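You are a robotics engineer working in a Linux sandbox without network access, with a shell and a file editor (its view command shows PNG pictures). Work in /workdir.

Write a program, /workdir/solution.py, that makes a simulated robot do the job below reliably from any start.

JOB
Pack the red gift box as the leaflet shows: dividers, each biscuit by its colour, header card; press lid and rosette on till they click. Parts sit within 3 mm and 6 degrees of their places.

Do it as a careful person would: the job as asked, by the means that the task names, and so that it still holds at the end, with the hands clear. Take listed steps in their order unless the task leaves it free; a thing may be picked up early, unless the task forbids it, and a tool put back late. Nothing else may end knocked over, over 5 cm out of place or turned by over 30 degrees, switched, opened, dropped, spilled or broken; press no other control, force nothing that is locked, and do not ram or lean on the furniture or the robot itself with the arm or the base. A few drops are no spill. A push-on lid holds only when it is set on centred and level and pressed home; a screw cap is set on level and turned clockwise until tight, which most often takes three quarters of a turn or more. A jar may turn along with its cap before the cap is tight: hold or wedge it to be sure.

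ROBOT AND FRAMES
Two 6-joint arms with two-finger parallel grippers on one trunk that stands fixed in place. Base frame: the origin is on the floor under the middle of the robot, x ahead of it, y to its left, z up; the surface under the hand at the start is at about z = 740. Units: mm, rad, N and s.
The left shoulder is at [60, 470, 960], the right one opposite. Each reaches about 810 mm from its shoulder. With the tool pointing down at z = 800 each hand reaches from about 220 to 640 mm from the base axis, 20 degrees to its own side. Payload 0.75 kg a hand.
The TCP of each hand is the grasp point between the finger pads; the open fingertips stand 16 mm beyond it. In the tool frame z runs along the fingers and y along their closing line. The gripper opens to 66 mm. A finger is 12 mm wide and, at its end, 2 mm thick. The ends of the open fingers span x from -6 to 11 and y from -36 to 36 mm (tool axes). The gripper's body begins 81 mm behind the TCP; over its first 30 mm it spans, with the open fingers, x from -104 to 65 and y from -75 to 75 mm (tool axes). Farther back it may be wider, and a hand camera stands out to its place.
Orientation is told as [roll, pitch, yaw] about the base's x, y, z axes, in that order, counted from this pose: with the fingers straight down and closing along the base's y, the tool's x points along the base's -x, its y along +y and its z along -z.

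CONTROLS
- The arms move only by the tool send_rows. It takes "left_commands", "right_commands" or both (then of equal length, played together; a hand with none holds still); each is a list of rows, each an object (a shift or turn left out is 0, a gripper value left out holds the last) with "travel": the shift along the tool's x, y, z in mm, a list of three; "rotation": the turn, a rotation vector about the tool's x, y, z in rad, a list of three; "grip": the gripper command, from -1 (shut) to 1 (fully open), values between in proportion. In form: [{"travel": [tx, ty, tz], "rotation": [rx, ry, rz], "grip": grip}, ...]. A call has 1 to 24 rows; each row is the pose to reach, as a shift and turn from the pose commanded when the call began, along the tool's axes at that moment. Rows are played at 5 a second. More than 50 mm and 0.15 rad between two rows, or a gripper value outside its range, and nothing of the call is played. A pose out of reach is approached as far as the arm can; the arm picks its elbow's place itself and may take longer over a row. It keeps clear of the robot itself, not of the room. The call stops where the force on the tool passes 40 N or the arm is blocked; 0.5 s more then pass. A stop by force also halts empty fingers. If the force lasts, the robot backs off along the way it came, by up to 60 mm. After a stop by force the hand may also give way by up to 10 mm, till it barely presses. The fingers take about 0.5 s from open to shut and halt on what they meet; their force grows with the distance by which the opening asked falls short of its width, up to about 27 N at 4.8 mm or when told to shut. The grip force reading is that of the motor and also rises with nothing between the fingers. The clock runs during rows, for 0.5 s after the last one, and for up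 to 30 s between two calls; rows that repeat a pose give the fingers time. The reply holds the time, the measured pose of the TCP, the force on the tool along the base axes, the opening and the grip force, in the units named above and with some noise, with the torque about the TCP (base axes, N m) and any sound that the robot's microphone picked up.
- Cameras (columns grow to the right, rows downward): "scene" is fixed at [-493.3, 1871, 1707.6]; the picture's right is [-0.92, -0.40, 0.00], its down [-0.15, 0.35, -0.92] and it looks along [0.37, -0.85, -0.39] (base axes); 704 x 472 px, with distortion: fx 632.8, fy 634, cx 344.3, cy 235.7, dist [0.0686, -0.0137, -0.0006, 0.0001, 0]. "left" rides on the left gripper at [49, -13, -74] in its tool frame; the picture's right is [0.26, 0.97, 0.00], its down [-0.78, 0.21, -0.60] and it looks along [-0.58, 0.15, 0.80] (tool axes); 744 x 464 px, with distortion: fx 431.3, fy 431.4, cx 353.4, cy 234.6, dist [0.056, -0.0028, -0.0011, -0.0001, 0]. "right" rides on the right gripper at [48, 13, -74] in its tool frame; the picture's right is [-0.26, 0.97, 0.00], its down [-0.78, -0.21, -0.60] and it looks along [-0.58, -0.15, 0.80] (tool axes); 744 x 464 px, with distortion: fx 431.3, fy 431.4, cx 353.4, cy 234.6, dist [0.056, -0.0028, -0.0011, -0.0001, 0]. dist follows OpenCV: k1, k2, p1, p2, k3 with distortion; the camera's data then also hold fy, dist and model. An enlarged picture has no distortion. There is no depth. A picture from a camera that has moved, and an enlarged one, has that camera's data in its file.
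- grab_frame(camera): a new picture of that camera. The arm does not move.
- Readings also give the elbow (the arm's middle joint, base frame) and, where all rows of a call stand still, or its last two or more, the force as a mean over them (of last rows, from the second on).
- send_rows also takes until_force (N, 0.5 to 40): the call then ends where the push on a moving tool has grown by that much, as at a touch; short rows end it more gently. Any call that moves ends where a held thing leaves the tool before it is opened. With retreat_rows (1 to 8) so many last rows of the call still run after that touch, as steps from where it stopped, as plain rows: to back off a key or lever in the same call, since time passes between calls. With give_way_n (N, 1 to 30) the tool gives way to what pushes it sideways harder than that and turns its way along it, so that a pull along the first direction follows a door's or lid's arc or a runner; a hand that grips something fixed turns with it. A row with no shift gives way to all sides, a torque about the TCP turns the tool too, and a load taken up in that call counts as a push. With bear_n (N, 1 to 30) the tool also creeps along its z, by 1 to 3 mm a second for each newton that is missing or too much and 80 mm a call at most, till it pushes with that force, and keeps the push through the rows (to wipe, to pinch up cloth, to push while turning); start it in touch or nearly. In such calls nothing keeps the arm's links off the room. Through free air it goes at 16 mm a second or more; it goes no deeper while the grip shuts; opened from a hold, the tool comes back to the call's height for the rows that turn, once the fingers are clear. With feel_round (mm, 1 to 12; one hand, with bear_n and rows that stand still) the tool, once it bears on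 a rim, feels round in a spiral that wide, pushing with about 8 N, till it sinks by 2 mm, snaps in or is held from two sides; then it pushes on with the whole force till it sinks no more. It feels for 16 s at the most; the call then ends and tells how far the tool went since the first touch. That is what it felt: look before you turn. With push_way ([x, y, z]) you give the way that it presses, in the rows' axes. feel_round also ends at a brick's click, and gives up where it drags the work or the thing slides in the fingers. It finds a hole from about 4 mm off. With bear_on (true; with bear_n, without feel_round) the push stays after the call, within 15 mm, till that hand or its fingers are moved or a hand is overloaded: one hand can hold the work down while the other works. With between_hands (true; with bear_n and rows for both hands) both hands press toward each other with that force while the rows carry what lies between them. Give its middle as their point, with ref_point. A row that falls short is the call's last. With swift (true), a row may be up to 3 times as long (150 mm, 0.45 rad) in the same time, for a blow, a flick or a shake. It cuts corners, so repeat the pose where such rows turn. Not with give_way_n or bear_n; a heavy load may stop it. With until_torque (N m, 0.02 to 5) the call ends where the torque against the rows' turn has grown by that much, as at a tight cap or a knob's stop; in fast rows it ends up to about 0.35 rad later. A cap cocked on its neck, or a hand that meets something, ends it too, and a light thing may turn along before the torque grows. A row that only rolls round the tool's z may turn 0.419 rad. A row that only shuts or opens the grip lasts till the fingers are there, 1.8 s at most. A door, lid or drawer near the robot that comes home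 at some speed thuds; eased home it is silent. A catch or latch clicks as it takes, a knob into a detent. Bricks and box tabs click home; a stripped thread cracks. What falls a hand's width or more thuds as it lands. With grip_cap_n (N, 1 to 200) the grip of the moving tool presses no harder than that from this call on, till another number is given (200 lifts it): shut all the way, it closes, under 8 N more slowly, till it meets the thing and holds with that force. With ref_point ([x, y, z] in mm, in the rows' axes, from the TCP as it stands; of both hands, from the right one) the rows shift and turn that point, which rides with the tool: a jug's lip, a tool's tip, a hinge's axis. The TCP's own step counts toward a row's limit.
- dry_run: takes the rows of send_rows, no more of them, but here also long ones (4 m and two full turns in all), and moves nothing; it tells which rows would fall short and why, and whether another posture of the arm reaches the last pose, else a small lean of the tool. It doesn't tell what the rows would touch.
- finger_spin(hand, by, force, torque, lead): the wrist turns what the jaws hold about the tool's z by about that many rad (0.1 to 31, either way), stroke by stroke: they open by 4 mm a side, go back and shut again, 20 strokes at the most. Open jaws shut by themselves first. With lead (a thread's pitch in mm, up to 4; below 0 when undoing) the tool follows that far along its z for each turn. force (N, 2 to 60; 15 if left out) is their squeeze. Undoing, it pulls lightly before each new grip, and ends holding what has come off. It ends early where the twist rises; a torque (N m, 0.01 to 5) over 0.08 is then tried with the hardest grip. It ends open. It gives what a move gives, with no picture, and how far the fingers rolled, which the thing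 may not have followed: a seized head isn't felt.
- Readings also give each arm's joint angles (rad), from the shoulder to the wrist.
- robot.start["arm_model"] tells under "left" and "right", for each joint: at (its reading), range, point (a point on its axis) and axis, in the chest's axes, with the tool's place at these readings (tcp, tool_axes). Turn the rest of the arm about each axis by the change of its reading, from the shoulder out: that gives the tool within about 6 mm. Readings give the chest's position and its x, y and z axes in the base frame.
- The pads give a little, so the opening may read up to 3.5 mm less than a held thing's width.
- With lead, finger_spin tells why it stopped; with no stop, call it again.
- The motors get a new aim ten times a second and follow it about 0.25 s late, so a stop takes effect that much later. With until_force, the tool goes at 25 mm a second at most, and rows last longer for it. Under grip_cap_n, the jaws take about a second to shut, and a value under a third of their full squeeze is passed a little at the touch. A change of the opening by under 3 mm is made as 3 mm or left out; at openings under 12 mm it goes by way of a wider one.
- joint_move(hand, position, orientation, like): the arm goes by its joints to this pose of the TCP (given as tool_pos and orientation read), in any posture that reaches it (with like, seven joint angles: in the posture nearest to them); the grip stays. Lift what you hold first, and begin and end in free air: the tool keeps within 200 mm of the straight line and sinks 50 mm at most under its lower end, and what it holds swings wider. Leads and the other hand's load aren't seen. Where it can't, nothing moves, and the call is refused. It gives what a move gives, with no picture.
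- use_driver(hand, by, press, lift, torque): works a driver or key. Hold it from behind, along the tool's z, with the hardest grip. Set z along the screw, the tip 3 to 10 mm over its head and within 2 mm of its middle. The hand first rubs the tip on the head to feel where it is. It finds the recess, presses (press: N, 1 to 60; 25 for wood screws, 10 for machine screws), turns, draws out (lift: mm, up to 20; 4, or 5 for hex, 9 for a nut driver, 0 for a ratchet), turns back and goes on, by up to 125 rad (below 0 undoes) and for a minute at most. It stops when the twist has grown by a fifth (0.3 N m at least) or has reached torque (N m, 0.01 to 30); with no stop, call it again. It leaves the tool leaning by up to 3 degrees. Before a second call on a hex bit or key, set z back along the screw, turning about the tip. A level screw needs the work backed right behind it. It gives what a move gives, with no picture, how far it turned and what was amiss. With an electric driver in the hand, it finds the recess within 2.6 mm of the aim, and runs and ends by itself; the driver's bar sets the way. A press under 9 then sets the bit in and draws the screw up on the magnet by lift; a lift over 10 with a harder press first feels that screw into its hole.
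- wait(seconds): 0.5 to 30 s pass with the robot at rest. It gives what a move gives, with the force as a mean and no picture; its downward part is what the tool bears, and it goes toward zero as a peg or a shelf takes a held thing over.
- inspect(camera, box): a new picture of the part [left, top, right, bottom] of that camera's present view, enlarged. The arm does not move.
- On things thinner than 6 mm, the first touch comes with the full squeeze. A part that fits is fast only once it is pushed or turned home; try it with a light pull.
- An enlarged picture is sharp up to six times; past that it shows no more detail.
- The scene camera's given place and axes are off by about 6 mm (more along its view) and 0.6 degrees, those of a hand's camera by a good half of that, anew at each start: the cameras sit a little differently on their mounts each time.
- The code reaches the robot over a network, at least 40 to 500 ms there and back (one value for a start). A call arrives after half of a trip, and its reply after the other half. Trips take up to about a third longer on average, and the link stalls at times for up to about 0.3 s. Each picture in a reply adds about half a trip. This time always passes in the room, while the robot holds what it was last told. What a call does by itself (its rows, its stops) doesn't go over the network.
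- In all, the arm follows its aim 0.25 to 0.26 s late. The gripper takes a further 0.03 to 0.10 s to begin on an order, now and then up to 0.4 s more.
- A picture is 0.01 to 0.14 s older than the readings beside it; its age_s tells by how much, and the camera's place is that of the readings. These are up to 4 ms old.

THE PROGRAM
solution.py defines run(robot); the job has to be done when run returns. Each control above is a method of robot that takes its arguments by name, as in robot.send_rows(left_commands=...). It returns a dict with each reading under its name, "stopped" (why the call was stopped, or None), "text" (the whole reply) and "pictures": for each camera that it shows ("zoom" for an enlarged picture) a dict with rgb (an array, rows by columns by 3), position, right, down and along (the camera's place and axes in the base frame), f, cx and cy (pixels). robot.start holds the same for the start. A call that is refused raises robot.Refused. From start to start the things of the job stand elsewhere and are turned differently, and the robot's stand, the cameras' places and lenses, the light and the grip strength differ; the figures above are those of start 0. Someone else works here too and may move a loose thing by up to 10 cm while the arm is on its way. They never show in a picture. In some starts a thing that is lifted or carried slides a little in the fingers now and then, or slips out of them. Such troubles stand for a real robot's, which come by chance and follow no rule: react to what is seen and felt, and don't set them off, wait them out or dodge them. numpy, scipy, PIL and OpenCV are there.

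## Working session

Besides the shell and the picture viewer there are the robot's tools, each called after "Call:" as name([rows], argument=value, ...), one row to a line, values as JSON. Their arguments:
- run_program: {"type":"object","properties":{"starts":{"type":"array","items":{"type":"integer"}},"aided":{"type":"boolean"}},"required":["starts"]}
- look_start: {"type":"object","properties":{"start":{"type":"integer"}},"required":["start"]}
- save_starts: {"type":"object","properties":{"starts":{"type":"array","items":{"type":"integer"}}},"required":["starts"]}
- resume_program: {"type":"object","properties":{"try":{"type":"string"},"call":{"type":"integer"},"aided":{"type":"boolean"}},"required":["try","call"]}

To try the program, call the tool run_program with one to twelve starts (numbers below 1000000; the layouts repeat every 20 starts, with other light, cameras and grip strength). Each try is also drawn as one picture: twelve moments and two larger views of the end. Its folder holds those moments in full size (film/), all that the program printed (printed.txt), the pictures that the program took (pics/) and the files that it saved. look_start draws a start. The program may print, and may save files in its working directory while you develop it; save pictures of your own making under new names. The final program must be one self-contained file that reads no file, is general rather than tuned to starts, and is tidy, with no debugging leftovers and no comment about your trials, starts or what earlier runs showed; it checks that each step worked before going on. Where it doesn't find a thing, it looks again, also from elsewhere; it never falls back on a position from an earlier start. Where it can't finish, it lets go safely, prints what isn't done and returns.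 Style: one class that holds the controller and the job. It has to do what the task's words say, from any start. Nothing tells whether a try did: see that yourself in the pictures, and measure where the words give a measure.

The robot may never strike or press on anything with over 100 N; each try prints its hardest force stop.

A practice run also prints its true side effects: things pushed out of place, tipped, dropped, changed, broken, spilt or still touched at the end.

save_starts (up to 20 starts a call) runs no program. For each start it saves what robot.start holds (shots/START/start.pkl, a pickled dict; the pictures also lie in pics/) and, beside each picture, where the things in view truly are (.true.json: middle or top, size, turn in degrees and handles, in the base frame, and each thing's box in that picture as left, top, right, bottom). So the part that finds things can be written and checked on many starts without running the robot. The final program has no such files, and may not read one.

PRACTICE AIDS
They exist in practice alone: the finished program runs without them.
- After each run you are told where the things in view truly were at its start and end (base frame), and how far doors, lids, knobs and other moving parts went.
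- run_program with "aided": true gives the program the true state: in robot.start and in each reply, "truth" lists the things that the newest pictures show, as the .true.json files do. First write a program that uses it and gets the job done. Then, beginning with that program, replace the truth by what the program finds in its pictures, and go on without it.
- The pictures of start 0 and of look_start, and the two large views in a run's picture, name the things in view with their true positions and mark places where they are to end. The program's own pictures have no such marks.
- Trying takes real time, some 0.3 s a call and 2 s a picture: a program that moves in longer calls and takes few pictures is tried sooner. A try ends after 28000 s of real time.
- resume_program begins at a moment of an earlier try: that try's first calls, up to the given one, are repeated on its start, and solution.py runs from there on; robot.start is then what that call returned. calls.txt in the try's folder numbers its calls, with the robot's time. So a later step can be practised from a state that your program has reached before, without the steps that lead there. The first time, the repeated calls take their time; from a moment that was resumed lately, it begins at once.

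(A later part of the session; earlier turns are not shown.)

```bash
cd /workdir && cat src/job1.py
```

```text
# ---------------------------------------------------------------- the controller and the job

ARM_DOUBT = np.r_[0.015, 0.008, 0.01, 0.04, 0.04, 0.04, 8, 8, 4, 2.5, 2.5, 5, [0.005] * 3]
FLEX = np.r_[[0.7] * 3, [0.0025] * 3]
READING = np.r_[[0.25] * 3, [0.0007] * 3]
BOX_STATE, THING_STATE = slice(42, 45), slice(45, 51)
TIPS = pose((4.0, 0.0, 16.0))
FULL_OPENING = 66.0
HOVER = 45.0
LIFTS = (30, 0), (30, 20), (60, 0), (60, 30), (100, 0), (100, 50), (60, 100), (150, 80), (120, 200), (200, 200)
SURVEY = (-145, 60, 0), (-165, 230, 0), (-100, 320, 0.6), (-165, 400, 0), (-85, 520, 0), (95, 470, 0), (75, 240, 0)
SLIPS = sorted((np.array([along, 0, out, 0, pitch, 0]) for along in (0, 14, -14, 28, -28) for out in (0, 8)
                for pitch in (0, 0.15, -0.15, 0.3, -0.3)), key=lambda slip: np.abs(slip) @ (1, 0, 2, 0, 90, 0))[1:]
ALONG_STAND = [np.array([0, along, 0, 0, 0, 0]) for along in (14, -14, 28, -28)]
RAISED = [np.array([0, 0, rise, 0, 0, 0]) for rise in (6, 12, 18, 24)]
PIVOTS = [np.array([0, 0, 0, 0, pitch, 0]) for pitch in (0.07, -0.07, 0.15, -0.15)]
CORNERS = np.array(list(itertools.product((1, -1), repeat=3)))
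EASY, RELAY = 3.2, 1.0


def in_air(frame):
    return frame[2, 3] > TABLE + 90


def cheapest(plans):
    return min(filter(None, plans), key=lambda plan: plan.cost, default=None)


class GiftBoxPacker:
    """Packs the gift box. Poses are true ones in the base frame, unless they are called read."""

    def __init__(self, robot):
        self.robot = robot
        self.left, self.right = self.arms = make_arm(robot.start, "left", 0), make_arm(robot.start, "right", 21)
        self.state = np.zeros(51)
        self.doubt = np.diag(np.r_[ARM_DOUBT, FLEX, ARM_DOUBT, FLEX, 25, 25, 0.08, np.ones(6)] ** 2)
        self.box_guess = self.leaflet = self.focus = None
        self.steps, self.things, self.album, self.failures, self.lost = leaflet_steps(), [], [], [], []
        self.surveys = self.clicks = 0
        self.take(robot.start)

    # ------------------------------------------------------------ readings and belief

    def take(self, reply):
        """Notes a reply's readings. What was known of an arm's flex fades as the arm moves on."""
        for arm in self.arms:
            joints = backward(arm, read_pose(reply, arm.name))
            moved = 0.0 if arm.joints is None else np.sum(np.abs(joints - arm.joints))
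            if moved > 0.004:
                kept = np.exp(-moved)
                self.state[arm.flex] *= kept
                self.doubt[arm.flex] *= kept
                self.doubt[:, arm.flex] *= kept
                self.doubt[arm.flex, arm.flex] += np.diag((1 - kept ** 2) * FLEX ** 2 + READING ** 2)
            arm.joints, arm.gap, arm.load = joints, reply[arm.name + "_finger_gap"], reply[arm.name + "_ft_force"][2]
        sounds = reply.get("text", "").partition("heard:")[2]
        self.clicks += "snap" in sounds or "click" in sounds
        return reply

    def other(self, arm):
        return self.left if arm is self.right else self.right

    def tool(self, arm, joints=None, state=None):
        joints = arm.joints if joints is None else joints
        state = self.state if state is None else state
        return shifted(forward(arm, joints + state[arm.offsets]), state[arm.shift]) @ twist(state[arm.flex])

    def mount(self, arm, state=None):
        return arm.mount @ twist((self.state if state is None else state)[arm.mounting])

    def box(self, state=None):
        x, y, yaw = (self.state if state is None else state)[BOX_STATE]
        return self.box_guess @ pose((x, y, 0), about(Z, yaw))

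    def joints_for(self, arm, tool, spare=0.0):
        """The readings at which the tool truly has this pose, spare rad or more within the joints' limits; or None."""
        read = shifted(tool @ inverse(twist(self.state[arm.flex])), -self.state[arm.shift])
        joints = backward(arm, read, WRIST_REACH - 100 * spare)
        if joints is None:
            return None
        joints = joints - self.state[arm.offsets]
        within = np.all(np.abs(joints - arm.limits.mean(1)) < np.ptp(arm.limits, axis=1) / 2 - 0.01 - spare)
        return joints if within and joints[4] > 0.12 + spare and abs(joints[3]) < 2.1 - spare else None

    # ------------------------------------------------------------ moving

    def synchronise(self, arm):
        """Makes the commanded pose known, by commanding one outright. For free air only."""
        for _ in range(3):
            arm.aim = forward(arm, arm.joints + sag(arm, arm.joints))
            angles = Rotation.from_matrix(arm.aim[:3, :3] @ DOWN).as_euler("xyz")
            reply = self.take(self.robot.joint_move(hand=arm.name, position=arm.aim[:3, 3].tolist(), orientation=angles.tolist()))
            arm.stopped = bool(reply["stopped"])
            if not arm.stopped:
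                return

    def send(self, arm, rows, **options):
        """Tells whether the rows all ran. Where they did not, the commanded pose is known only roughly."""
        reply = self.take(self.robot.send_rows(**{arm.name + "_commands": rows}, **options))
        halted = reply["stopped"] or "out of reach" in reply["text"]
        if halted:
            arm.aim, arm.stopped = forward(arm, arm.joints + sag(arm, arm.joints)), True
        return not halted

    def play(self, arm, commands):
        """Sends joint commands as rows. Tells whether they all ran."""
        aims = [arm.aim]
        for aim in (forward(arm, command) for command in commands):
            last, step = aims[-1], difference(aim, aims[-1])
            count = int(max(np.linalg.norm(step[:3]) / 48, np.linalg.norm(step[3:]) / 0.14)) + 1
            aims += [blend(last, aim, (i + 1) / count) for i in range(count)]
        for first in range(1, len(aims), 24):
            batch = aims[first:first + 24]
            steps = [inverse(arm.aim) @ aim for aim in batch]
            rows = [{"travel": step[:3, 3].tolist(), "rotation": turn_vector(step).tolist()} for step in steps]
            if not self.send(arm, rows):
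                return False
            arm.aim = batch[-1]
        return True

    def follow(self, arm, waypoints, pace=30.0, free=True):
        """Moves through joint angles, pace mm a row. Each command leads its joint by the joint's friction."""
        path = [arm.joints]
        for goal in waypoints:
            change = jacobian(arm, (path[-1] + goal) / 2) @ (goal - path[-1])
            count = max(1.1 * np.linalg.norm(change[:3]) / pace, 1.15 * np.linalg.norm(change[3:]) / 0.11,
                        np.max(np.abs(goal - path[-1])) / 0.11)
            path += list(np.linspace(path[-1], goal, int(count) + 2)[1:])
        if len(path) > 2:
            path.insert(-1, 0.2 * path[-2] + 0.8 * path[-1])
        commands, way, since = [], np.zeros(6), path[0].copy()
        for before, joints in zip(path, path[1:]):
            now = np.where(np.abs(joints - before) > 1e-4, np.sign(joints - before), way)
            since, way = np.where(now != way, before, since), now
            run = np.abs(joints - since)
            lead = np.where(way > 0, *arm.lead) * np.where(run < 5e-4, 0, 0.8 + 0.2 * np.minimum(run / 0.01, 1))
            commands.append(joints + sag(arm, joints) + lead)
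        goal = path[-1]
        if not self.play(arm, commands + [commands[-1]] * 2 + [goal + sag(arm, goal) + arm.lead.mean(0)]):
            return False
        if free:
            change = np.clip(0.3 * (goal - arm.joints), -0.002, 0.002) * (run > 0.002)
            arm.lead = np.clip(arm.lead + change * np.array([way > 0, way < 0]), -MOST_LEAD, MOST_LEAD)
        return True

    def slide(self, arm, goal, pace=15.0, free=True, rocking=()):
        """Moves the tool along a straight line. On the way the wrist may rock the fingertips to and fro by these shifts."""
        start = self.tool(arm)
        count = int(np.linalg.norm(difference(goal, start) * (1, 1, 1, 150, 150, 150)) / pace) + 1
        tools = [blend(start, goal, (i + 1) / count) for i in range(count)]
        wrist = pose(-arm.hand * Z)
        swings = [wrist @ pose(axes=turn(way * np.cross(Z, shift @ goal[:3, :3]) / arm.hand)) @ inverse(wrist)
                  for shift in rocking for way in (1, -1)]
        if swings:
            tools = [tool @ swing for tool, swing in zip(tools + [goal] * len(swings), itertools.cycle(swings))
                     for _ in range(2)] + [goal]
        path = [self.joints_for(arm, tool) for tool in tools]
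        if path[-1] is None:
            raise RuntimeError(f"the {arm.name} arm cannot reach along its way")
        return self.follow(arm, [joints for joints in path if joints is not None], 15.0 if swings else 1.2 * pace, free)

    def settle(self, arm, goal, side=0.5, height=1.5, yaw=0.004, tilt=0.015, free=True):
        """Corrects the tool's pose till it is within these bounds. Joints that stick are spared, or else pushed harder."""
        bounds, lag = np.array([side, side, height, tilt, tilt, yaw]), np.zeros(6)
        for _ in range(7):
            error = difference(goal, self.tool(arm)) / bounds
            if np.max(np.abs(error)) < 1:
                return True
            slopes = jacobian(arm, arm.joints) / bounds[:, None]
            for used in ([0, 3, 4, 5], [0, 1, 3, 4, 5], [0, 1, 2, 3, 4, 5]):
                step, part = np.zeros(6), slopes[:, used]
                step[used] = np.linalg.solve(part.T @ part + np.eye(len(used)) / 0.04 ** 2, part.T @ error)
                if np.max(np.abs(error - slopes @ step)) < 0.6:
                    break
            aim = arm.joints + step + STICKING * np.clip(lag, -0.006, 0.006) * (lag * step > 0)
            if not self.follow(arm, [aim], 10.0, free):
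                return False
            lag = (aim - arm.joints) * (step != 0)
        return np.max(np.abs(difference(goal, self.tool(arm)) / bounds)) < 2

    def nudge(self, arm, point, shift):
        """Shifts a point that rides with the tool by the waist and the wrist alone, which stick least."""
        used, slopes, step = [0, 3, 4, 5], jacobian(arm, arm.joints), np.zeros(6)
        part = (slopes[:3] + np.cross(slopes[3:].T, point - self.tool(arm)[:3, 3]).T)[:, used]
        step[used] = np.linalg.solve(part.T @ part + 40.0 ** 2 * np.eye(len(used)), part.T @ shift)
        self.follow(arm, [arm.joints + step], 2.5, free=False)

    def withdraw(self, arm, height=HOVER):
        """Takes the hand straight up, also from a touch after which its commanded pose is not known."""
        if not arm.stopped:
            goal = shifted(self.tool(arm), height * Z)
            if self.joints_for(arm, goal) is not None and self.slide(arm, goal, 10.0, free=False):
                return
        rows = [{"travel": (rise * self.tool(arm)[2, :3]).tolist()} for rise in np.linspace(0, height + 8, 7)[1:]]
        self.send(arm, rows)
        self.synchronise(arm)

    def set_opening(self, arm, gap, **options):
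        rows = [{"grip": float(np.clip(2 * gap / FULL_OPENING - 1, -1, 1))}]
        if not self.send(arm, rows, **options):
            self.send(arm, rows, **options)

    def open_wide(self, arm):
        if arm.gap < FULL_OPENING - 3:
            self.set_opening(arm, FULL_OPENING, grip_cap_n=200)

    # ------------------------------------------------------------ keeping clear

    def walls(self):
        """Blocks round the box's walls and its pocket for the card."""
        box, (half_x, half_y), wall, height = self.box(), BOX.half, BOX.wall / 2, BOX.height
        return [*(block(box, (wall, half_y, height), (side * (half_x - wall), 0, 0)) for side in (1, -1)),
                *(block(box, (half_x, wall, height), (0, side * (half_y - wall), 0)) for side in (1, -1)),
                block(box, (9, 41, BOX.pocket_top), (half_x + 9, 0, 0))]

    def obstacles(self, without=None):
        """Blocks round the table and all that is known to stand on it."""
        blocks = [block(pose(), (2000, 2000, 100), (0, 0, TABLE - 100))]
        blocks += [block(arm.base, (75, 75, 100), (0, 0, -50)) for arm in self.arms]
        blocks.append(block(self.left.base, (215, 620, 30), (-80, -470, -155)))
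        if self.box_guess is not None:
            blocks += self.walls()
            if self.leaflet is None:
                blocks.append(block(self.box() @ pose((105, 0, 0), about(Y, LEAFLET.lean)), (60, 340, 200), (60, 0, 150)))
            else:
                blocks.append(block(self.leaflet, (60, LEAFLET.half_width + 8, 200), (57, 0, 150)))
        for thing in self.things:
            if thing is not without:
                frame, half = self.where(thing), np.add(thing.kind.half, 0 if thing.packed else thing.kind.margin)
                blocks += [block(frame, (*half[:2], 4), (0, 0, -4)), block(frame, (9, 9, KNOB))] if thing.kind is LID \
                    else [block(frame, half)]
        return blocks

    def body(self, arm):
        """Points on the hand and on what it holds, in the tool's frame."""
        if arm.held is None:
            return hand_points(arm.gap)
        x, y, z = arm.held.kind.half
        rim = [wire((x, y, level), (x, -y, level), (-x, -y, level), (-x, y, level), (x, y, level)) for level in (z, -z)]
        return np.vstack([hand_points(arm.gap), carry(TIPS @ arm.held.pose, np.vstack(rim))])

    def apart(self, arm, joints, body, others=None):
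        """How much room the other arm leaves at these joint angles, where it is or at the others."""
        other = self.other(arm)
        theirs = arm_points(other, other.joints if others is None else others)
        return min(cdist(arm_points(arm, joints), theirs).min() - 70,
                   cdist(carry(self.tool(arm, joints), body), theirs).min() - 35)

    def room(self, arm, joints, body, blocks):
        return min(self.apart(arm, joints, body), clearance(carry(self.tool(arm, joints), body), blocks))

    def route(self, arm, goal):
        """Joint angles to pass on the way to the goal, so that the hand keeps clear; or None."""
        body, blocks = self.body(arm), [*self.obstacles(arm.held), block(pose(), (2000, 2000, 15), (0, 0, TABLE))]
        ends = [arm.joints, goal]
        rooms = [room - 0.3 * abs(room) - 2 for room in (self.room(arm, joints, body, blocks) for joints in ends)]
        places = [self.tool(arm, joints)[:3, 3] for joints in ends]

        @functools.cache
        def clear(first, second, margin):
            first, second = np.array(first), np.array(second)
            for joints in np.linspace(first, second, int(np.max(np.abs(second - first) * (1, 1, 1, .4, .4, .25)) / 0.03) + 2):
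                place = self.tool(arm, joints)[:3, 3]
                needed = min(room + (margin - 10) / 75 * np.linalg.norm(place - end) for room, end in zip(rooms, places))
                if self.room(arm, joints, body, blocks) < min(margin, needed):
                    return False
            return True

        def lifted(joints):
            tool = self.tool(arm, joints)
            inward = unit((arm.base[:3, 3] - tool[:3, 3]) * (1, 1, 0))
            vias = (self.joints_for(arm, shifted(tool, rise * Z + back * inward), SPARE / 2) for rise, back in LIFTS)
            return [(0, tuple(joints)), *((np.hypot(*lift), tuple(via)) for lift, via in zip(LIFTS, vias) if via is not None)]

        pairs = sorted(itertools.product(*map(lifted, ends)), key=lambda pair: pair[0][0] + pair[1][0])
        for margin, ((_, first), (_, last)) in itertools.product((25.0, 12.0), pairs):
            way = list(dict.fromkeys([tuple(arm.joints), first, last, tuple(goal)]))
            if all(clear(*leg, margin) for leg in zip(way, way[1:])):
                return np.array(way[1:] or way)
        return None

    def go(self, arm, tool):
        """Takes the tool to a pose through free air."""
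        if arm.stopped:
            self.synchronise(arm)
        goal = self.joints_for(arm, tool)
        if goal is None:
            raise RuntimeError(f"the {arm.name} arm cannot reach its goal")
        way = self.route(arm, goal) if self.apart(arm, goal, self.body(arm)) > 10 else None
        if way is None:
            self.park(self.other(arm))
            way = self.route(arm, goal)
        if way is None:
            raise RuntimeError(f"the {arm.name} arm finds no clear way")
        arm.parked = False
        if not self.follow(arm, way, 25.0 if arm.held else 32.0):
            raise RuntimeError(f"the {arm.name} arm met something on its way")

    def park(self, arm):
        if not arm.parked:
            arm.parked = True
            self.go(arm, pose((340, arm.side * 420, TABLE + 220), hand_axes(0.0)))
            arm.parked = True

    # ------------------------------------------------------------ looking

    def snap(self, arm, points=None):
        """A picture of the hand's camera; with points, enlarged on them."""
        height, width = arm.lens.rgb.shape[:2]
        frame = np.array([0, 0, width, height])
        if points is not None:
            pixels = project(arm.lens, carry(inverse(self.tool(arm) @ self.mount(arm)), points))
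            low, high = (np.clip(bound, 0, frame[2:]) for bound in (pixels.min(0), pixels.max(0)))
            size = frame[2:] * np.clip(np.max((high - low + 30) / frame[2:]), 0.3, 1.0)
            corner = np.clip((low + high - size) / 2, 0, frame[2:] - size)
            frame = np.r_[corner, corner + size]
        reply = self.robot.inspect(camera=arm.name, box=[int(value) for value in frame])
        fingers = [carry(inverse(self.mount(arm)), (FINGER + arm.gap / 2 * Y) * (1, side, 1)) for side in (1, -1)]
        view = make_view(reply["pictures"]["zoom"], arm.balance, fingers)
        view.arm, view.joints, view.gap = arm, arm.joints, arm.gap
        view.camera = self.tool(arm) @ self.mount(arm)
        return view

    def camera(self, view, state=None):
        return self.tool(view.arm, view.joints, state) @ self.mount(view.arm, state)

    def vantage(self, arm, target, distance, azimuth, slant, aside=0.45, alone=False):
        """A tool pose whose camera sees the target about this far away, towards this azimuth and this far off the vertical.

        The target appears aside of the fingers' direction by that angle. An arm that looks alone sends the other away.
        """
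        body, blocks = self.body(arm), self.obstacles(arm.held)
        eye = self.mount(arm)[:3, 3]
        options = itertools.product((0, 0.25, -0.25, 0.5, -0.5, 0.9, -0.9, 1.4, -1.4), (0, 0.15, -0.15, 0.3, -0.3, 0.5, 0.7),
                                    (1, 1.15, 1.35, 1.6))
        for swing, lean, scale in sorted(options, key=lambda o: o[0] ** 2 + 4 * o[1] ** 2 + 3 * (o[2] - 1) ** 2):
            axes = hand_axes(azimuth + swing, slant + lean - aside)
            ahead = eye * (1, 0, 1) + scale * distance * np.array([-np.sin(aside), 0, np.cos(aside)])
            tool = pose(target - axes @ ahead, axes)
            joints = self.joints_for(arm, tool, 1.5 * SPARE)
            sight_line = np.linspace(carry(tool, eye), target, 16)[:-5]
            if joints is not None and (alone or self.apart(arm, joints, body) > 30) \
                    and clearance(carry(tool, body), blocks) > 30 and clearance(sight_line, blocks) > 20:
                return tool
        return None

    def bearing(self, arm, place):
        offset = np.asarray(place)[:2] - arm.base[:2, 3]
        return np.arctan2(offset[1], offset[0])

    def loosen_box(self):
        """The box has some play between its blocks, so a touch may move it."""
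        self.doubt[BOX_STATE, BOX_STATE] += np.diag(np.square((1.0, 1.0, 0.006)))

    def adopt(self, result):
        self.state, self.doubt = result.values, result.doubt
        thing, change = self.focus, twist(self.state[THING_STATE])
        if thing is not None:
            thing.pose = change @ thing.pose if thing.arm else thing.pose @ change
        self.state[THING_STATE] = 0

    # ------------------------------------------------------------ calibration

    def calibrate_camera(self, arm):
        """Finds the camera's place on the hand from the fingers, and its colour cast from the table."""
        views = []
        for gap in (36.0, FULL_OPENING):
            self.set_opening(arm, gap)
            views.append(self.snap(arm))
        result = fit(lambda state: [(view, finger_outline(view.gap), inverse(self.mount(arm, state))) for view in views],
                     self.state, self.doubt, (12, 8, 5, 3, 1.5, 0.7))
        if result.hits[:, 0].min() < 45:
            return False
        self.adopt(result)
        self.doubt[arm.mounting, arm.mounting] += np.diag(np.r_[[0.15] * 3, [0.002] * 3] ** 2)
        arm.balance = arm.balance * white_balance(views[-1].rgb)
        return True

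    def sight_box(self, view, reaches):
        """Corrects the belief by the box's outline in a picture. Tells whether it was seen."""
        result = fit(lambda state: [(view, box_outline, inverse(self.camera(view, state)) @ self.box(state))],
                     self.state, self.doubt, reaches)
        seen = result.hits[0, 0] > max(50, 0.45 * result.expected[0, 0]) and result.strain < 60
        if seen:
            self.adopt(result)
            view.camera = self.camera(view)
        return seen

    def find_box(self):
        """Looks where the first pictures show most red, then from place to place, till the box's outline fits."""
        views = [make_view(picture) for picture in self.robot.start["pictures"].values()]
        for view in views:
            view.camera = view.read
        arm = self.right
        for place in (spot_box(views)[0][:2, 3], (450, -100), (450, 100), (450, -300), (600, 0), (300, 0)):
            for _ in range(2):
                tool = self.vantage(arm, np.r_[place, TABLE + 30], 340, 0.4, 0.5)
                if tool is None:
                    break
                self.go(arm, tool)
                view = self.snap(arm)
                self.box_guess, score = spot_box([view])
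                if score > 0.45 and self.sight_box(view, (20, 12, 8, 4, 2, 1)):
                    return
                place, self.box_guess = self.box_guess[:2, 3], None
                if score < 0.1:
                    break
        raise RuntimeError("the box was not found")

    def calibrate_arm(self, arm):
        """Finds the errors of the arm's readings by looking at the box from several sides."""
        middle = carry(self.box(), (0, 0, 30))
        seen = 0
        for swing, slant, distance in ((0, 0.5, 320), (0.9, 0.4, 270), (-0.9, 0.4, 270), (-0.4, 0.9, 260), (0.4, 0.3, 220),
                                       (0.4, 0.8, 300), (-0.5, 0.5, 320), (0, 0.6, 260)):
            tool = self.vantage(arm, middle, distance, self.bearing(arm, middle) - arm.side * swing, slant)
            if tool is not None:
                self.go(arm, tool)
                view = self.snap(arm)
                self.album.append(view)
                seen += self.sight_box(view, (25, 16, 10, 6, 3, 1.5, 1) if seen < 3 else (8, 4, 2, 1))
            if seen == 5:
                return
        if seen < 3:
            raise RuntimeError(f"the {arm.name} arm could not be calibrated")

    def prepare(self):
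        for arm in self.arms:
            self.synchronise(arm)
        for arm in self.arms:
            self.park(arm)
            for yaw in (0.6, -0.6, 1.2, None):
                if self.calibrate_camera(arm):
                    break
                if yaw is None:
                    raise RuntimeError(f"the {arm.name} camera does not show its fingers")
                self.go(arm, pose((380, arm.side * 300, TABLE + 200), hand_axes(yaw, -0.2)))
        self.find_box()
        for arm in (self.right, self.left):
            self.calibrate_arm(arm)
            arm.balance = arm.balance * white_balance(np.vstack([view.rgb for view in self.album if view.arm is arm]))
            self.park(arm)
        for view in self.album:
            view.camera = self.camera(view)
        self.leaflet = spot_leaflet(self.album, self.box())
```

```bash
cd /workdir && cat src/job2.py src/job4.py src/job5.py
```

```text
    # ------------------------------------------------------------ finding the parts

    def where(self, thing, state=None):
        """A thing's pose. That of a held one is kept relative to the fingertips, that of a packed one to the box."""
        state = self.state if state is None else state
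        change = twist(state[THING_STATE]) if thing is self.focus else np.eye(4)
        if thing.arm:
            return self.tool(thing.arm, state=state) @ TIPS @ change @ thing.pose
        return (self.box(state) if thing.packed else np.eye(4)) @ thing.pose @ change

    def attend(self, thing, spread):
        """Takes a thing's pose into the belief, with this doubt about it."""
        self.focus = thing
        self.doubt[THING_STATE] = self.doubt[:, THING_STATE] = 0
        self.doubt[THING_STATE, THING_STATE] = np.diag(np.square(spread))

    def attend_held(self, thing, share=1.0):
        """Attends to a part that hangs freely in the fingers: they centre it, and lay a flat one into their plane."""
        normal = thing.pose[:3, 0]
        align = turn(np.cross(normal, Y) * np.sign(normal[1]) * (thing.kind in FLAT))
        thing.pose = pose(thing.pose[:3, 3] * (1, 0, 1), align @ thing.pose[:3, :3])
        self.attend(thing, np.multiply(thing.kind.gripped, (share, 1, share, 1, share, 1)))

    def outline(self, thing):
        """A thing's outline, without what walls and dividers hide and without yellow before yellow."""
        frame, walls = self.where(thing), self.walls()
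        dividers = [block(self.where(other), np.add(other.kind.half, 2.0)) for other in self.things
                    if other is not thing and other.kind in DIVIDERS]

        def visible(eye):
            edges = thing.kind.outline(thing, eye)
            rays = carry(frame, eye), carry(frame, np.vstack([edge.points for edge in edges]))
            hidden = crossed(*rays, walls, -3.0) | crossed(*rays, dividers, 200.0 if thing.kind in DIVIDERS else -3.0)
            for edge, part in zip(edges, np.split(hidden, np.cumsum([len(edge.points) for edge in edges]))):
                thin(edge, ~part)
            return edges
        return visible

    def sight(self, thing, views, reaches, guesses=()):
        """Corrects the belief by the outlines of a thing, the box and its fittings. Tells whether the thing was seen.

        The guesses are changes of the thing's pose that are tried where it is not seen as expected.
        Less is asked of the clear lid where it is watched over the box.
        """
        shown = [thing] + [other for other in self.things if other is not thing and other.packed and other.kind in FITTINGS]
        plain = 0.6 if thing.kind is LID and len(views) > 1 else 1.0

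        def layout(state):
            frames = [self.where(other, state) for other in shown] + [self.box(state)]
            cameras = [inverse(self.camera(view, state)) for view in views]
            return [(view, outline, into @ frame) for outline, frame in zip(outlines, frames) for view, into in zip(views, cameras)]

        for guess in (np.zeros(6), *guesses):
            self.state[THING_STATE] = guess
            outlines = [self.outline(other) for other in shown] + [box_outline]
            result = fit(layout, self.state, self.doubt, reaches)
            hits, expected = result.hits[:len(views)].sum(0), plain * result.expected[:len(views)].sum(0)
            if hits[0] >= max(15, 0.45 * expected[0]) and np.all(hits >= 0.35 * expected - 1.5) and result.strain < 70:
                self.adopt(result)
                return True
        self.state[THING_STATE] = 0
        return False

    def overlook(self, arm, place, swing=0.0, aside=0.45):
        """A picture from high over a place on the table, or None."""
        self.open_wide(arm)
        tool = self.vantage(arm, np.r_[place[:2], TABLE + 20], 340, self.bearing(arm, place) + swing, aside - 0.15, aside, alone=True)
        if tool is None or self.route(arm, self.joints_for(arm, tool)) is None:
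            return None
        self.go(arm, tool)
        view = self.snap(arm)
        self.sight_box(view, (5, 2.5, 1))
        return view

    def spot(self, kind, views, area):
        """Things of a kind that lie loose in an area: on the table, but neither in the box nor on the leaflet."""
        taken = [block(self.box(), (*BOX.half, 100)), block(self.leaflet, (150, LEAFLET.half_width, 300), (140, 0, 0))]
        return [Record(kind=kind, colour=colour, pose=pose((*frame[:2, 3], TABLE + kind.rest), frame[:3, :3]),
                       arm=None, lodged=False, packed=False)
                for frame, colour in kind.spot(views, area, kind)
                if clearance(frame[:3, 3][None], taken) > 8 and frame[0, 3] > self.box()[0, 3] - WORKPLACE[0]]

    def note(self, views, area):
        """Notes the loose parts that these pictures show, in place of what was known to lie there."""
        views, found = [view for view in views if view is not None], []
        wanted = [kind for kind in KINDS if any(step.kind is kind and step.thing is None for step in self.steps)]
        kept = [thing for thing in self.things if thing.packed or thing.arm]
        loose = [thing for thing in self.things if not (thing.packed or thing.arm)]
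        for thing in [*(thing for kind in wanted if views for thing in self.spot(kind, views, area)), *loose]:
            if clearance(thing.pose[None, :3, 3], [block(other.pose, other.kind.half) for other in found]) > 12:
                found.append(thing)
        self.things, self.focus = kept + found, None

    def survey(self):
        """Looks over the whole table, each time from other sides."""
        swing, views, middle = (0.0, 0.35, -0.35, 0.7, -0.7)[self.surveys % 5], [], self.box()[:2, 3]
        self.surveys += 1
        for arm in self.arms:
            self.park(self.other(arm))
            for x, y, inward in SURVEY:
                views.append(self.overlook(arm, middle + (x, arm.side * y), swing - arm.side * inward))
        self.note(views, (middle, WORKPLACE))

    def candidates(self, step):
        return [thing for thing in self.things if thing.kind is step.kind and thing.colour == step.colour
                and not any(thing is other.thing for other in self.steps)]

    def all_found(self):
        return all(len(self.candidates(step)) >= sum(other.kind is step.kind and other.colour == step.colour for other in self.steps)
                   for step in self.steps)

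    def lose(self, thing):
        """Forgets a thing that is not where it was believed to be; it will be looked for round there."""
        self.lost.append((thing, self.where(thing)[:2, 3]))
        self.things, self.focus = [other for other in self.things if other is not thing], None

    def landed(self, thing, place):
        """Tells whether a part that was lost there has fallen into a place of its own. Only a biscuit may stay so."""
        for step in self.steps:
            if step.thing is None and step.kind is thing.kind and step.colour == thing.colour \
                    and np.linalg.norm((self.box() @ step.place)[:2, 3] - place) < 40:
                thing.pose, thing.packed, thing.lodged = step.place, True, False
                if self.examine([thing]):
                    self.things.append(thing)
                    step.thing = thing if thing.kind is BISCUIT else None
                    return True
        return False

    def search(self):
        while self.lost:
            thing, place = self.lost.pop()
            if not self.landed(thing, place):
                arm = self.left if place[1] > 0 else self.right
                self.note([self.overlook(arm, place, swing) for swing in (0.7, 0.0, -0.7)], (place, (220, 220)))

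    # ------------------------------------------------------------ the job

    def stopovers(self, kind):
        """Poses at which a part can go from one hand to the other: in the air for a divider, else on a bare spot."""
        if kind in FLAT:
            return [self.box() @ meeting for meeting in MEETINGS if kind in DIVIDERS]
        depth, swing = self.box()[0, 3] - 135, (0.6, 0.2, 0.9)[self.surveys % 3]
        views = [self.overlook(arm, (depth, arm.side * 60), arm.side * swing, 0.33) for arm in self.arms]
        spots = bare_spots([view for view in views if view], ((depth + 35, 0), (130, 220)), kind.half[0] + 9)
        blocks = self.obstacles()[1:]
        return [pose((*spot[:2], TABLE + kind.half[2])) for spot in spots
                if clearance(spot[None], blocks) > kind.half[0] + 15 and clearance(spot[None] + 70 * Z, blocks) > 40]

    def easiest(self, things, target, extra=0.0):
        plan = cheapest(self.plan(thing, self.where(thing), target, self.arms) for thing in things)
        if plan:
            plan.cost += extra
        return plan

    def relay(self, things, stopover, place):
        """A plan by which one hand brings a part to the stopover, so that the other can take it to the place; or None."""
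        first = self.easiest(things, stopover)
        if first is None:
            return None
        source = self.box() @ first.place
        giver = self.joints_for(first.arm, source @ first.grasp @ inverse(TIPS)) if in_air(stopover) else None
        second = self.plan(first.thing, source, self.box() @ place, [self.other(first.arm)], giver)
        if second is None:
            return None
        if in_air(stopover):
            first.meeting, first.place, first.cost = first.place, place, first.cost - first.thing.kind.offer[0][1]
        first.cost = max(first.cost, second.cost) + RELAY
        return first

    def choose(self, step):
        """The easiest plan that takes a loose part to the step's place, or on its way there; or None."""
        things = self.candidates(step)
        things = [thing for thing in things if thing.packed and np.linalg.norm((thing.pose - step.place)[:3, 3]) < 24] or things
        plan = cheapest(self.easiest(things, self.box() @ leaned(step.place, lean), lean_cost(lean))
                        for lean in (CARD_LEANS if step.kind is CARD else [0.0]))
        if things and (plan is None or plan.cost > EASY + (step.kind is not SHORT) * RELAY):
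            relays = filter(None, (self.relay(things, stopover, step.place) for stopover in self.stopovers(step.kind)))
            plan = cheapest([plan, *itertools.islice(relays, 9)])
        return plan

    def deliver(self, plan):
        """Sets the held part at the plan's place."""
        if plan.meeting is not None:
            self.hand_over(plan)
        kind = plan.thing.kind
        setting = self.insert if kind in DIVIDERS else self.tuck if kind is CARD else self.lower if kind is BISCUIT else self.press_on
        (setting if self.in_box(self.box() @ plan.place) else self.set_down)(plan.arm, plan.place)

    def attempt(self, action, *arguments):
        """Tells whether the action went well."""
        try:
            action(*arguments)
            return True
        except (RuntimeError, self.robot.Refused) as trouble:
            print(f"Trouble: {trouble}")
            return False

    def carry_out(self, plan):
        """Tells whether the part got to the plan's place. One that cannot be set there is put back, unless it is flat."""
        thing = plan.thing
        if self.attempt(self.pick, plan) and self.attempt(self.deliver, plan):
            return True
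        for tries in range(1, 5):
            self.failures.append(plan)
            self.withdraw(plan.arm, 20.0)
            if not (thing.arm and self.attempt(self.check_grip, thing.arm)):
                return False
            if tries > 2 and thing.kind not in FLAT:
                self.set_down(thing.arm, inverse(self.box()) @ plan.source)
                return False
            if self.attempt(self.deliver, plan):
                return True
        if thing.arm:
            raise RuntimeError(f"the {thing.kind.name} could not be set down")
        return False

    def accomplish(self, step):
        for _ in range(10):
            self.search()
            if step.thing is not None:
                return
            plan = self.choose(step)
            if plan is None:
                self.survey()
            elif self.carry_out(plan) and np.linalg.norm((plan.place - step.place)[:3, 3]) < 15:
                step.thing = plan.thing
                return
        raise RuntimeError(f"no {step.kind.name} could be brought to its place")

    def pack(self):
        self.prepare()
        while self.surveys < 3 and not self.all_found():
            self.survey()
        biscuits = [step for step in self.steps if step.kind is BISCUIT]
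        for step in self.steps:
            self.accomplish(step)
            if step is biscuits[-1]:
                for side in (1, -1):
                    self.attempt(self.centre_biscuits, [each for each in biscuits if side * each.place[1, 3] > 0])

    def let_go(self, arm):
        """Lowers what the hand holds till it touches, and opens the fingers."""
        rows = [{"travel": (-depth * self.tool(arm)[2, :3]).tolist()} for depth in np.linspace(5, 120, 24)]
        self.send(arm, rows, until_force=4)
        arm.stopped = True
        self.release(arm, arm.held.kind.opening)
        self.withdraw(arm)

    def work(self):
        """Does the job as far as it can be done, and takes the hands clear."""
        self.attempt(self.pack)
        for arm in self.arms:
            if arm.held:
                self.attempt(self.let_go, arm)
            self.attempt(self.park, arm)
        undone = [" ".join(filter(None, (step.colour, step.kind.name))) for step in self.steps if step.thing is None]
        print("Not done: " + ", ".join(undone) if undone else "The box is packed.")


def run(robot):
    GiftBoxPacker(robot).work()
```

```bash
cd /workdir && cat src/job3.py
```

```text
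    # ------------------------------------------------------------ planning

    def effort(self, arm, tips, opening, blocks, others=None):
        """What speaks against working with the fingertips at this pose; infinite without reach or room.

        The other arm counts only where its joint angles are given.
        """
        tool, body = tips @ inverse(TIPS), hand_points(opening)
        low, high = (self.joints_for(arm, shifted(tool, rise * Z), SPARE / 2) for rise in (0, HOVER))
        if low is None or high is None:
            return np.inf
        room = clearance(carry(tool, body), blocks)
        if others is not None:
            room = min(room, *(self.apart(arm, joints, hand_points(FULL_OPENING), others) - 12 for joints in (low, high)))
        if room < 1.5:
            return np.inf
        stretch = 0.3 / (low[2] - arm.bend) ** 2 + 0.05 / (arm.limits[1, 1] - low[1])
        tight = any(self.joints_for(arm, shifted(tool, rise * Z), SPARE) is None for rise in (0, HOVER))
        return (low[5] / 2.5) ** 2 + low[3] ** 2 + stretch + 3 * tight + 3 / room

    def plan(self, thing, source, target, arms, giver=None):
        """The easiest way for one of the arms to take a thing from one pose to another, or None.

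        The giver's joint angles are those of the other arm, where that holds the thing at the source.
        """
        kind, blocks, plans = thing.kind, self.obstacles(thing), []
        packing = self.in_box(target)
        ends = ((target, kind.set if packing else kind.taken, kind.parting, kind.poised if packing else [pose()], None),
                (source, kind.taken, kind.opening, [pose()], giver))
        for arm, (grasp, cost) in itertools.product(arms, kind.offer if in_air(target) else kind.grasps):
            frames = []
            cost += sum(2 + 3 * (arm is failed.arm and grasp is failed.grasp) for failed in self.failures
                        if np.linalg.norm((failed.source - source)[:3, 3]) < 20)
            for frame, yaws, opening, poised, others in ends:
                options = [frame @ pose(axes=about(Z, yaw)) for yaw in yaws]
                efforts = [max(self.effort(arm, option @ each @ grasp, opening, blocks, others) for each in poised)
                           for option in options]
                cost += min(efforts)
                if cost == np.inf:
                    break
                frames.append(options[np.argmin(efforts)])
            else:
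                plans.append(Record(cost=cost, arm=arm, thing=thing, grasp=grasp, source=frames[1], meeting=None,
                                    place=inverse(self.box()) @ frames[0]))
        return cheapest(plans)

    def in_box(self, frame):
        over = np.all(np.abs(carry(inverse(self.box()), frame[:3, 3])[:2]) < np.add(BOX.half, (20, 0)))
        return over and not in_air(frame)

    # ------------------------------------------------------------ watching a part

    def corners(self, thing, frame=None):
        return carry(self.where(thing) if frame is None else frame, CORNERS * thing.kind.half)

    def observe(self, arm, kind, frame):
        """Turns the other hand's camera on a part that will have this pose; on a face, if the part is flat."""
        other, place = self.other(arm), carry(frame, (0 if kind is LID else 25) * Z)
        facing = place - other.base[:3, 3]
        if kind in FLAT:
            facing = frame[:3, 0] * np.sign(frame[:3, 0] @ facing)
        azimuth = np.arctan2(facing[1], facing[0]) + (0.0, 0.3, -0.3)[len(self.failures) % 3]
        tool = self.vantage(other, place, 280 if kind is LID else 220, azimuth, 0.9, 0.33)
        if tool is None:
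            raise RuntimeError(f"the {other.name} hand finds no place to watch from")
        if np.max(np.abs(difference(tool, self.tool(other)) * (1, 1, 1, 200, 200, 200))) > (60 if kind is BISCUIT else 35):
            self.go(other, tool)

    def watch(self, thing, reaches, guesses=()):
        """Measures a thing at the box with both hands' cameras."""
        box = carry(self.box(), CORNERS * (*BOX.half, 0) + BOX.height * Z)
        points = np.vstack([box, self.corners(thing)])
        return self.sight(thing, [self.snap(arm, points) for arm in self.arms], reaches, guesses)

    def miss(self, thing, place):
        """Shift and turn of a thing from a place in the box's frame, in that place's axes."""
        return six_of(inverse(self.box() @ place) @ self.where(thing))

    def height(self, thing, place):
        """How far the highest corner of a thing stands over its place. Of the clear lid, only the knob is trusted."""
        if thing.kind is LID:
            return self.miss(thing, place)[2]
        return np.max(self.corners(thing)[:, 2] - self.corners(thing, self.box() @ place)[:, 2])

    # ------------------------------------------------------------ taking and setting

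    def descend(self, arm, goal, pace):
        """Slides the empty hand down, and backs off where it lands on something."""
        if not self.slide(arm, goal, pace) or difference(self.tool(arm), goal)[2] > 9:
            self.withdraw(arm)
            raise RuntimeError(f"the {arm.name} hand has landed on something")

    def close_on(self, plan):
        """Aims the plan's hand at the part by sight, and shuts it there. Tells whether the part was seen."""
        arm, thing, kind = plan.arm, plan.thing, plan.thing.kind

        def goal(rise=0.0):
            return shifted(self.where(thing) @ plan.grasp @ inverse(TIPS), rise * Z)

        self.open_wide(arm)
        self.go(arm, goal(HOVER))
        if kind is CARD:
            self.observe(arm, kind, self.where(thing))
        self.attend_held(thing, 0.3) if thing.arm else self.attend(thing, kind.loose)
        lookers, guesses = (self.arms, ALONG_STAND) if kind is CARD else ([arm], ())
        if not self.sight(thing, [self.snap(each) for each in lookers], (12, 7, 3, 1.5, 1), guesses):
            return False
        self.set_opening(arm, kind.opening)
        above = kind.half[2] - plan.grasp[2, 3] + 4
        self.descend(arm, goal(above), 15.0)
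        self.settle(arm, goal(above), 1.0, 2.5, 0.015)
        while True:
            self.descend(arm, goal(), 8.0)
            self.settle(arm, goal(), 0.6, 1.2, 0.008)
            self.set_opening(arm, 0.0, grip_cap_n=kind.squeeze)
            if kind is not BISCUIT or arm.gap > BISCUIT_GAP or not self.take_lower(thing):
                return True
            self.set_opening(arm, kind.opening)

    def take_lower(self, thing):
        """Takes a biscuit to lie on the table, not on the tray. Tells whether that is news."""
        height, thing.pose[2, 3] = thing.pose[2, 3], TABLE + BISCUIT.half[2]
        return height > thing.pose[2, 3] + 2

    def hold(self, plan):
        """Notes that the plan's hand has the part."""
        arm, thing = plan.arm, plan.thing
        held = inverse(self.tool(arm) @ TIPS) @ self.where(thing)
        thing.pose, thing.arm, thing.lodged, arm.held = pose(held[:3, 3] * (1, 0, 1), plan.grasp[:3, :3].T), arm, False, thing

    def pick(self, plan):
        arm, thing = plan.arm, plan.thing
        thing.pose, thing.lodged, thing.packed = plan.source.copy(), thing.packed, False
        if thing.kind is BISCUIT and any(np.linalg.norm((failed.source - plan.source)[:3, 3]) < 20 for failed in self.failures):
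            self.take_lower(thing)
        if not self.close_on(plan):
            self.lose(thing)
            raise RuntimeError(f"the {thing.kind.name} is not where it was")
        self.hold(plan)
        self.check_grip(arm)
        self.withdraw(arm)
        self.check_grip(arm)

    def hand_over(self, plan):
        """Passes the held part to the other hand at the plan's meeting place, and makes the plan that hand's."""
        giver, taker, thing = plan.arm, self.other(plan.arm), plan.thing
        self.go(giver, self.goal(giver, plan.meeting))
        self.observe(giver, thing.kind, self.where(thing))
        self.measure_held(giver)
        self.slide(giver, self.goal(giver, plan.meeting))
        second = self.plan(thing, self.where(thing), self.box() @ plan.place, [taker], giver.joints)
        if second is None:
            raise RuntimeError(f"the {taker.name} hand cannot get at the {thing.kind.name}")
        thing.pose = inverse(self.tool(giver) @ TIPS) @ second.source
        if not (self.close_on(second) and self.grips(taker, thing.kind)):
            self.set_opening(taker, thing.kind.opening)
            self.withdraw(taker)
            raise RuntimeError(f"the {taker.name} hand has missed the {thing.kind.name}")
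        self.hold(second)
        giver.held, plan.arm, plan.place, plan.meeting = None, taker, second.place, None
        self.set_opening(giver, 2 * thing.kind.opening)
        self.slide(giver, self.tool(giver) @ pose(-60 * Z))

    def grips(self, arm, kind):
        return max(kind.width - 7, 0.5) < arm.gap < kind.width + 4

    def check_grip(self, arm):
        thing = arm.held
        if not self.grips(arm, thing.kind):
            self.release(arm, thing.kind.opening)
            self.lose(thing)
            raise RuntimeError(f"the {thing.kind.name} is not between the fingers")

    def release(self, arm, opening):
        thing = arm.held
        thing.pose, thing.arm, arm.held = self.where(thing), None, None
        self.set_opening(arm, opening)

    def goal(self, arm, place, rise=0.0):
        """The tool's pose at which the held part stands this high over a place in the box's frame."""
        return shifted(self.box() @ place @ inverse(TIPS @ arm.held.pose), rise * Z)

    def set_down(self, arm, place):
        """Sets the held part down outside the box."""
        thing = arm.held
        self.go(arm, self.goal(arm, place, HOVER))
        self.slide(arm, self.goal(arm, place, 25))
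        self.settle(arm, self.goal(arm, place, 25), 1.0, 3.0, 0.01)
        self.check_grip(arm)
        self.slide(arm, self.goal(arm, place, 1.5), 8.0, free=False)
        self.release(arm, thing.kind.opening)
        self.withdraw(arm)
        thing.pose = self.box() @ place

    def measure_held(self, arm):
        """Finds how the part lies in the fingers, also where it has slid."""
        thing = arm.held
        thing.lodged = False
        self.check_grip(arm)
        self.attend_held(thing)
        if not self.watch(thing, (10, 6, 3, 1.5, 0.8), SLIPS if thing.kind in FLAT else ()):
            raise RuntimeError(f"the {thing.kind.name} is not seen in the hand")

    def line_up(self, arm, place):
        """Brings the held part to just over the mouth that it has to enter."""
        rise = arm.held.kind.entry + 3
        self.measure_held(arm)
        self.slide(arm, self.goal(arm, place, rise), 6.0)
        self.settle(arm, self.goal(arm, place, rise), 1.0, 2.5, 0.008)
        self.attend_held(arm.held, 0.5)
        self.watch(arm.held, (4, 2, 1, 0.7))
        self.settle(arm, self.goal(arm, place, rise), 0.5, 2.5, 0.004)

    def sinks(self, arm, place, stage):
        """Lowers the held part by one stage, and once more with wider rocking if need be. Tells whether it went in."""
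        thing, (rise, limit, *rocking) = arm.held, stage
        goal, thing.lodged = self.goal(arm, place, rise), rise <= 0
        if rise > 0 and thing.kind is not CARD:
            self.settle(arm, self.goal(arm, place, self.miss(thing, place)[2]), 0.7, 3.0, 0.008, 0.04, free=False)
        for push in (1, 2):
            shifts = [(self.box() @ place)[:3, :3] @ shift * push for shift in rocking]
            if not self.slide(arm, shifted(goal, -3 * (push - 1) * Z), 1.5 if shifts else 2.5, False, shifts):
                return False
            self.loosen_box()
            self.attend(thing, (1, 0.3, 1.5, 0.006, 0.04, 0.006))
            seen = self.watch(thing, (8, 4, 2, 1), PIVOTS) or thing.lodged
            if not seen or np.any(np.abs(self.miss(thing, shifted(place, max(rise, 0) * Z))) > thing.kind.astray):
                return False
            if self.height(thing, place) < limit:
                return True
        return False

    def leave(self, arm, thing, place):
        """Takes the hand off a part that it has let go, and makes sure that the part sits in its place."""
        self.withdraw(arm)
        thing.pose, thing.packed = place, True
        self.loosen_box()
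        self.open_wide(arm)
        self.attend(thing, thing.kind.seated)
        if not (self.watch(thing, (6, 3, 1.5, 0.8)) or self.examine([thing])):
            self.lose(thing)
            raise RuntimeError(f"the {thing.kind.name} is not seen in its place")

    def examine(self, things):
        """Measures packed things from above, with one hand after the other. Lists those that were seen."""
        views, middle = [], np.mean([self.where(thing)[:3, 3] for thing in things], 0)
        for arm in self.arms:
            self.open_wide(arm)
            tool = self.vantage(arm, middle, 200 + 8 * len(things), self.bearing(arm, middle), 0.25, 0.42, alone=True)
            if tool is not None:
                self.go(arm, tool)
                views.append(self.snap(arm))
                self.sight_box(views[-1], (4, 2, 1))

        def seen(thing):
            if thing.kind is not BISCUIT:
                self.attend(thing, thing.kind.seated)
                return self.sight(thing, views, (6, 3, 1.5, 0.8), RAISED)
            place = spot_hole(views, self.where(thing)[:3, 3])
            if place is not None:
                thing.pose = pose(carry(inverse(self.box()), place), thing.pose[:3, :3])
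                self.attend(thing, np.multiply(BISCUIT.seated, 0.2))
                self.sight(thing, views, (1.5, 0.8))
            return place is not None
        return [thing for thing in things if views and seen(thing)]

    def touch(self, thing, point):
        """Brings the shut fingers of the handier arm to just over a point on a thing. Gives that arm, and its pose there."""
        blocks = self.obstacles(thing)
        choice = cheapest(Record(cost=2 * cost + self.effort(arm, pose(point) @ tips, 0.0, blocks), arm=arm, tips=tips)
                          for arm in self.arms for tips, cost in TOUCHES)
        if choice.cost == np.inf:
            raise RuntimeError(f"no finger gets at the {thing.kind.name}")
        arm, tool = choice.arm, inverse(self.box()) @ pose(point) @ choice.tips @ inverse(TIPS)
        self.open_wide(arm)
        self.go(arm, shifted(self.box() @ tool, HOVER * Z))
        self.sight_box(self.snap(arm), (4, 2, 1))
        self.set_opening(arm, 0.0)
        self.slide(arm, shifted(self.box() @ tool, 4 * Z), 8.0)
        self.settle(arm, shifted(self.box() @ tool, 4 * Z), 1.0, 1.5, 0.05, 0.03)
        return arm, self.box() @ tool

    def stroke(self, thing, point, shift):
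        """Lays the fingertips lightly on a point of a thing, and moves them sideways."""
        arm, tool = self.touch(thing, point)
        load = arm.load
        for depth in np.arange(0.0, 6.0, 1.2):
            self.slide(arm, shifted(tool, -depth * Z), 2.0, free=False)
            if arm.load > load + 1.8 and difference(self.tool(arm), tool)[2] > 1 - depth:
                break
        goal = shifted(self.tool(arm), shift - 2 * Z)
        for _ in range(3):
            if np.linalg.norm(difference(goal, self.tool(arm))[:2]) > 0.8:
                self.slide(arm, goal, 1.0, free=False)
        self.withdraw(arm)
        self.loosen_box()

    def back_out(self, arm, place):
        self.withdraw(arm, HOVER - self.miss(arm.held, place)[2])
        self.loosen_box()

    def check_seat(self, arm, thing, place):
        """Takes the hand off a flat part, and makes sure that the part is down in its slot."""
        self.leave(arm, thing, place)
        if self.height(thing, place) > 3 and self.examine([thing]) and self.height(thing, place) > 3:
            raise RuntimeError(f"the {thing.kind.name} stands too high")
        thing.pose, self.focus = place, None

    def insert(self, arm, place):
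        """Sets a divider into its slots."""
        thing, kind = arm.held, arm.held.kind
        self.go(arm, self.goal(arm, place, HOVER))
        self.observe(arm, kind, self.box() @ place)
        for _ in range(5):
            self.line_up(arm, place)
            if all(self.sinks(arm, place, stage) for stage in kind.stages):
                self.release(arm, kind.parting)
                return self.check_seat(arm, thing, place)
            self.back_out(arm, place)
        raise RuntimeError(f"the {kind.name} does not go in")

    def way_in(self, arm, upright):
        """How far the held card has to lean for the arm to reach its pocket, and which corner goes in first."""
        blocks = self.obstacles(arm.held)

        def cost(lean, side):
            places = (cocked(leaned(upright, lean), side, angle, 0.0) for angle in (CARD_COCK, 0.0))
            return lean_cost(lean) + max(self.effort(arm, self.goal(arm, place) @ TIPS, 0.0, blocks) for place in places)

        way = cheapest(Record(cost=cost(lean, side), lean=lean, side=side)
                       for lean in (*CARD_LEANS, CARD_LEANS[-1] + 0.08) for side in (1, -1))
        return way.lean, way.side

    def hook_in(self, arm, place, side):
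        """Dips one corner of the card into the pocket and slides it against the pocket's end."""
        entering, against = (cocked(place, side, CARD_COCK, inset) for inset in (3.5, -1.0))
        self.go(arm, self.goal(arm, entering, HOVER))
        self.observe(arm, CARD, self.box() @ place)
        self.line_up(arm, entering)
        self.slide(arm, self.goal(arm, entering, CARD_HOOKED), 2.5, free=False)
        self.settle(arm, self.goal(arm, entering, CARD_HOOKED), 1.5, 2.5, 0.02, 0.03, free=False)
        corner = 0, side * CARD.half[1], -CARD.half[2]
        now = carry(self.where(arm.held), corner)
        self.nudge(arm, now, (carry(self.box() @ against, corner) - now) * (1, 1, 0))

    def tuck(self, arm, place):
        """Sets the card into its pocket, corner first. Where it has to lean, it is stood up once its foot is in."""
        thing, upright = arm.held, leaned(place, np.arcsin(place[0, 2]))
        for _ in range(5):
            lean, side = self.way_in(arm, upright)
            self.hook_in(arm, leaned(upright, lean), side)
            place = cocked(leaned(upright, lean), side, 0.0, -1.3)
            if all(self.sinks(arm, place, stage) for stage in (CARD.stages[:1] if lean else CARD.stages)):
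                tips = inverse(self.box()) @ self.goal(arm, upright, CARD_HOOKED - 2) @ TIPS
                self.release(arm, CARD.parting)
                if lean:
                    self.stand_up(arm, tips, lean)
                return self.check_seat(arm, thing, upright)
            self.back_out(arm, place)
        raise RuntimeError("the card does not go in")

    def stand_up(self, arm, tips, lean):
        """Pushes the leaning card upright with the near finger, so that it slides home. The tips would hold it upright."""
        for more in np.arange(0, 0.5, 0.05):
            axes = about(Y, -lean - more) @ tips[:3, :3]
            goal = self.box() @ pose(tips[:3, 3] + (CARD.parting / 2 - 1) * X, axes) @ inverse(TIPS)
            if self.joints_for(arm, goal, SPARE) is not None:
                self.slide(arm, goal, 3.0, free=False)
                self.settle(arm, goal, 1.0, 3.0, 0.03, 0.03, free=False)
                return

    def lower(self, arm, place):
        """Lets a biscuit down into its cell as far as the fingers have room, and lets it go."""
        thing, kind = arm.held, arm.held.kind
        self.go(arm, self.goal(arm, place, HOVER))
        self.observe(arm, kind, self.box() @ place)
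        self.measure_held(arm)
        fingers, blocks = hand_points(kind.parting), self.obstacles(thing)
        drop = next(rise for rise in range(40)
                    if rise == 39 or clearance(carry(self.goal(arm, place, rise - 1), fingers), blocks) > 1.5)
        self.slide(arm, self.goal(arm, place, kind.entry))
        self.settle(arm, self.goal(arm, place, kind.entry), 1.0, 3, 0.02, 0.03)
        self.attend_held(thing, 0.5)
        self.watch(thing, (4, 2, 1, 0.7))
        for _ in range(4):
            self.slide(arm, self.goal(arm, place, drop), 6.0)
            if self.settle(arm, self.goal(arm, place, drop), 0.5, 2.5, 0.03, 0.03, free=False):
                break
            self.slide(arm, self.goal(arm, place, kind.entry), 6.0)
        else:
            raise RuntimeError("the biscuit cannot be held over its place")
        self.check_grip(arm)
        self.release(arm, kind.parting)
        self.leave(arm, thing, place)

    def centre_biscuits(self, steps):
        """Measures these steps' biscuits, and strokes each one that lies off its place towards it."""
        def shift(step):
            return (self.box() @ step.place - self.where(step.thing))[:3, 3] * (1, 1, 0)

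        for _ in range(8):
            seen = [id(thing) for thing in self.examine([step.thing for step in steps])]
            steps = [step for step in steps if id(step.thing) not in seen or np.linalg.norm(shift(step)) > BISCUIT_PLAY]
            if not steps:
                return
            for step in steps:
                if id(step.thing) in seen:
                    self.attempt(self.stroke, step.thing, carry(self.where(step.thing), BISCUIT.half[2] * Z), shift(step))
                    step.thing.pose = step.place
        raise RuntimeError("a biscuit is not seen to lie in its place")

    def press(self, arm):
        """Pushes straight down, harder and harder, till something clicks."""
        clicks, arm.stopped = self.clicks, True
        for force in (14, 20, 26, 30):
            if not self.send(arm, [{}] * 12, bear_n=force, push_way=(-self.tool(arm)[2, :3]).tolist()) or self.clicks > clicks:
                return

    def press_on(self, arm, place):
        """Sets the lid or the rosette on and presses it home; the rosette, which slides in a grip, on its top."""
        thing, kind, clicks = arm.held, arm.held.kind, self.clicks
        self.go(arm, self.goal(arm, place, HOVER))
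        self.observe(arm, kind, self.box() @ place)
        self.slide(arm, self.goal(arm, place, kind.entry + 10))
        for _ in range(5):
            self.line_up(arm, place)
            sunk = all(self.sinks(arm, place, stage) for stage in kind.stages)
            if sunk and kind is LID and self.clicks == clicks:
                self.press(arm)
            if self.clicks > clicks or sunk and kind is ROSETTE:
                break
            self.withdraw(arm, kind.entry + 10)
            self.loosen_box()
        else:
            raise RuntimeError(f"the {kind.name} does not go on")
        self.release(arm, kind.parting)
        self.leave(arm, thing, place)
        for _ in range(3):
            if self.clicks == clicks:
                arm, _ = self.touch(thing, carry(self.box() @ place, (kind.half[2] + 2) * Z))
                self.press(arm)
                self.leave(arm, thing, place)
        if self.clicks == clicks:
            raise RuntimeError(f"the {kind.name} does not click home")
        thing.pose, self.focus = place, None
```

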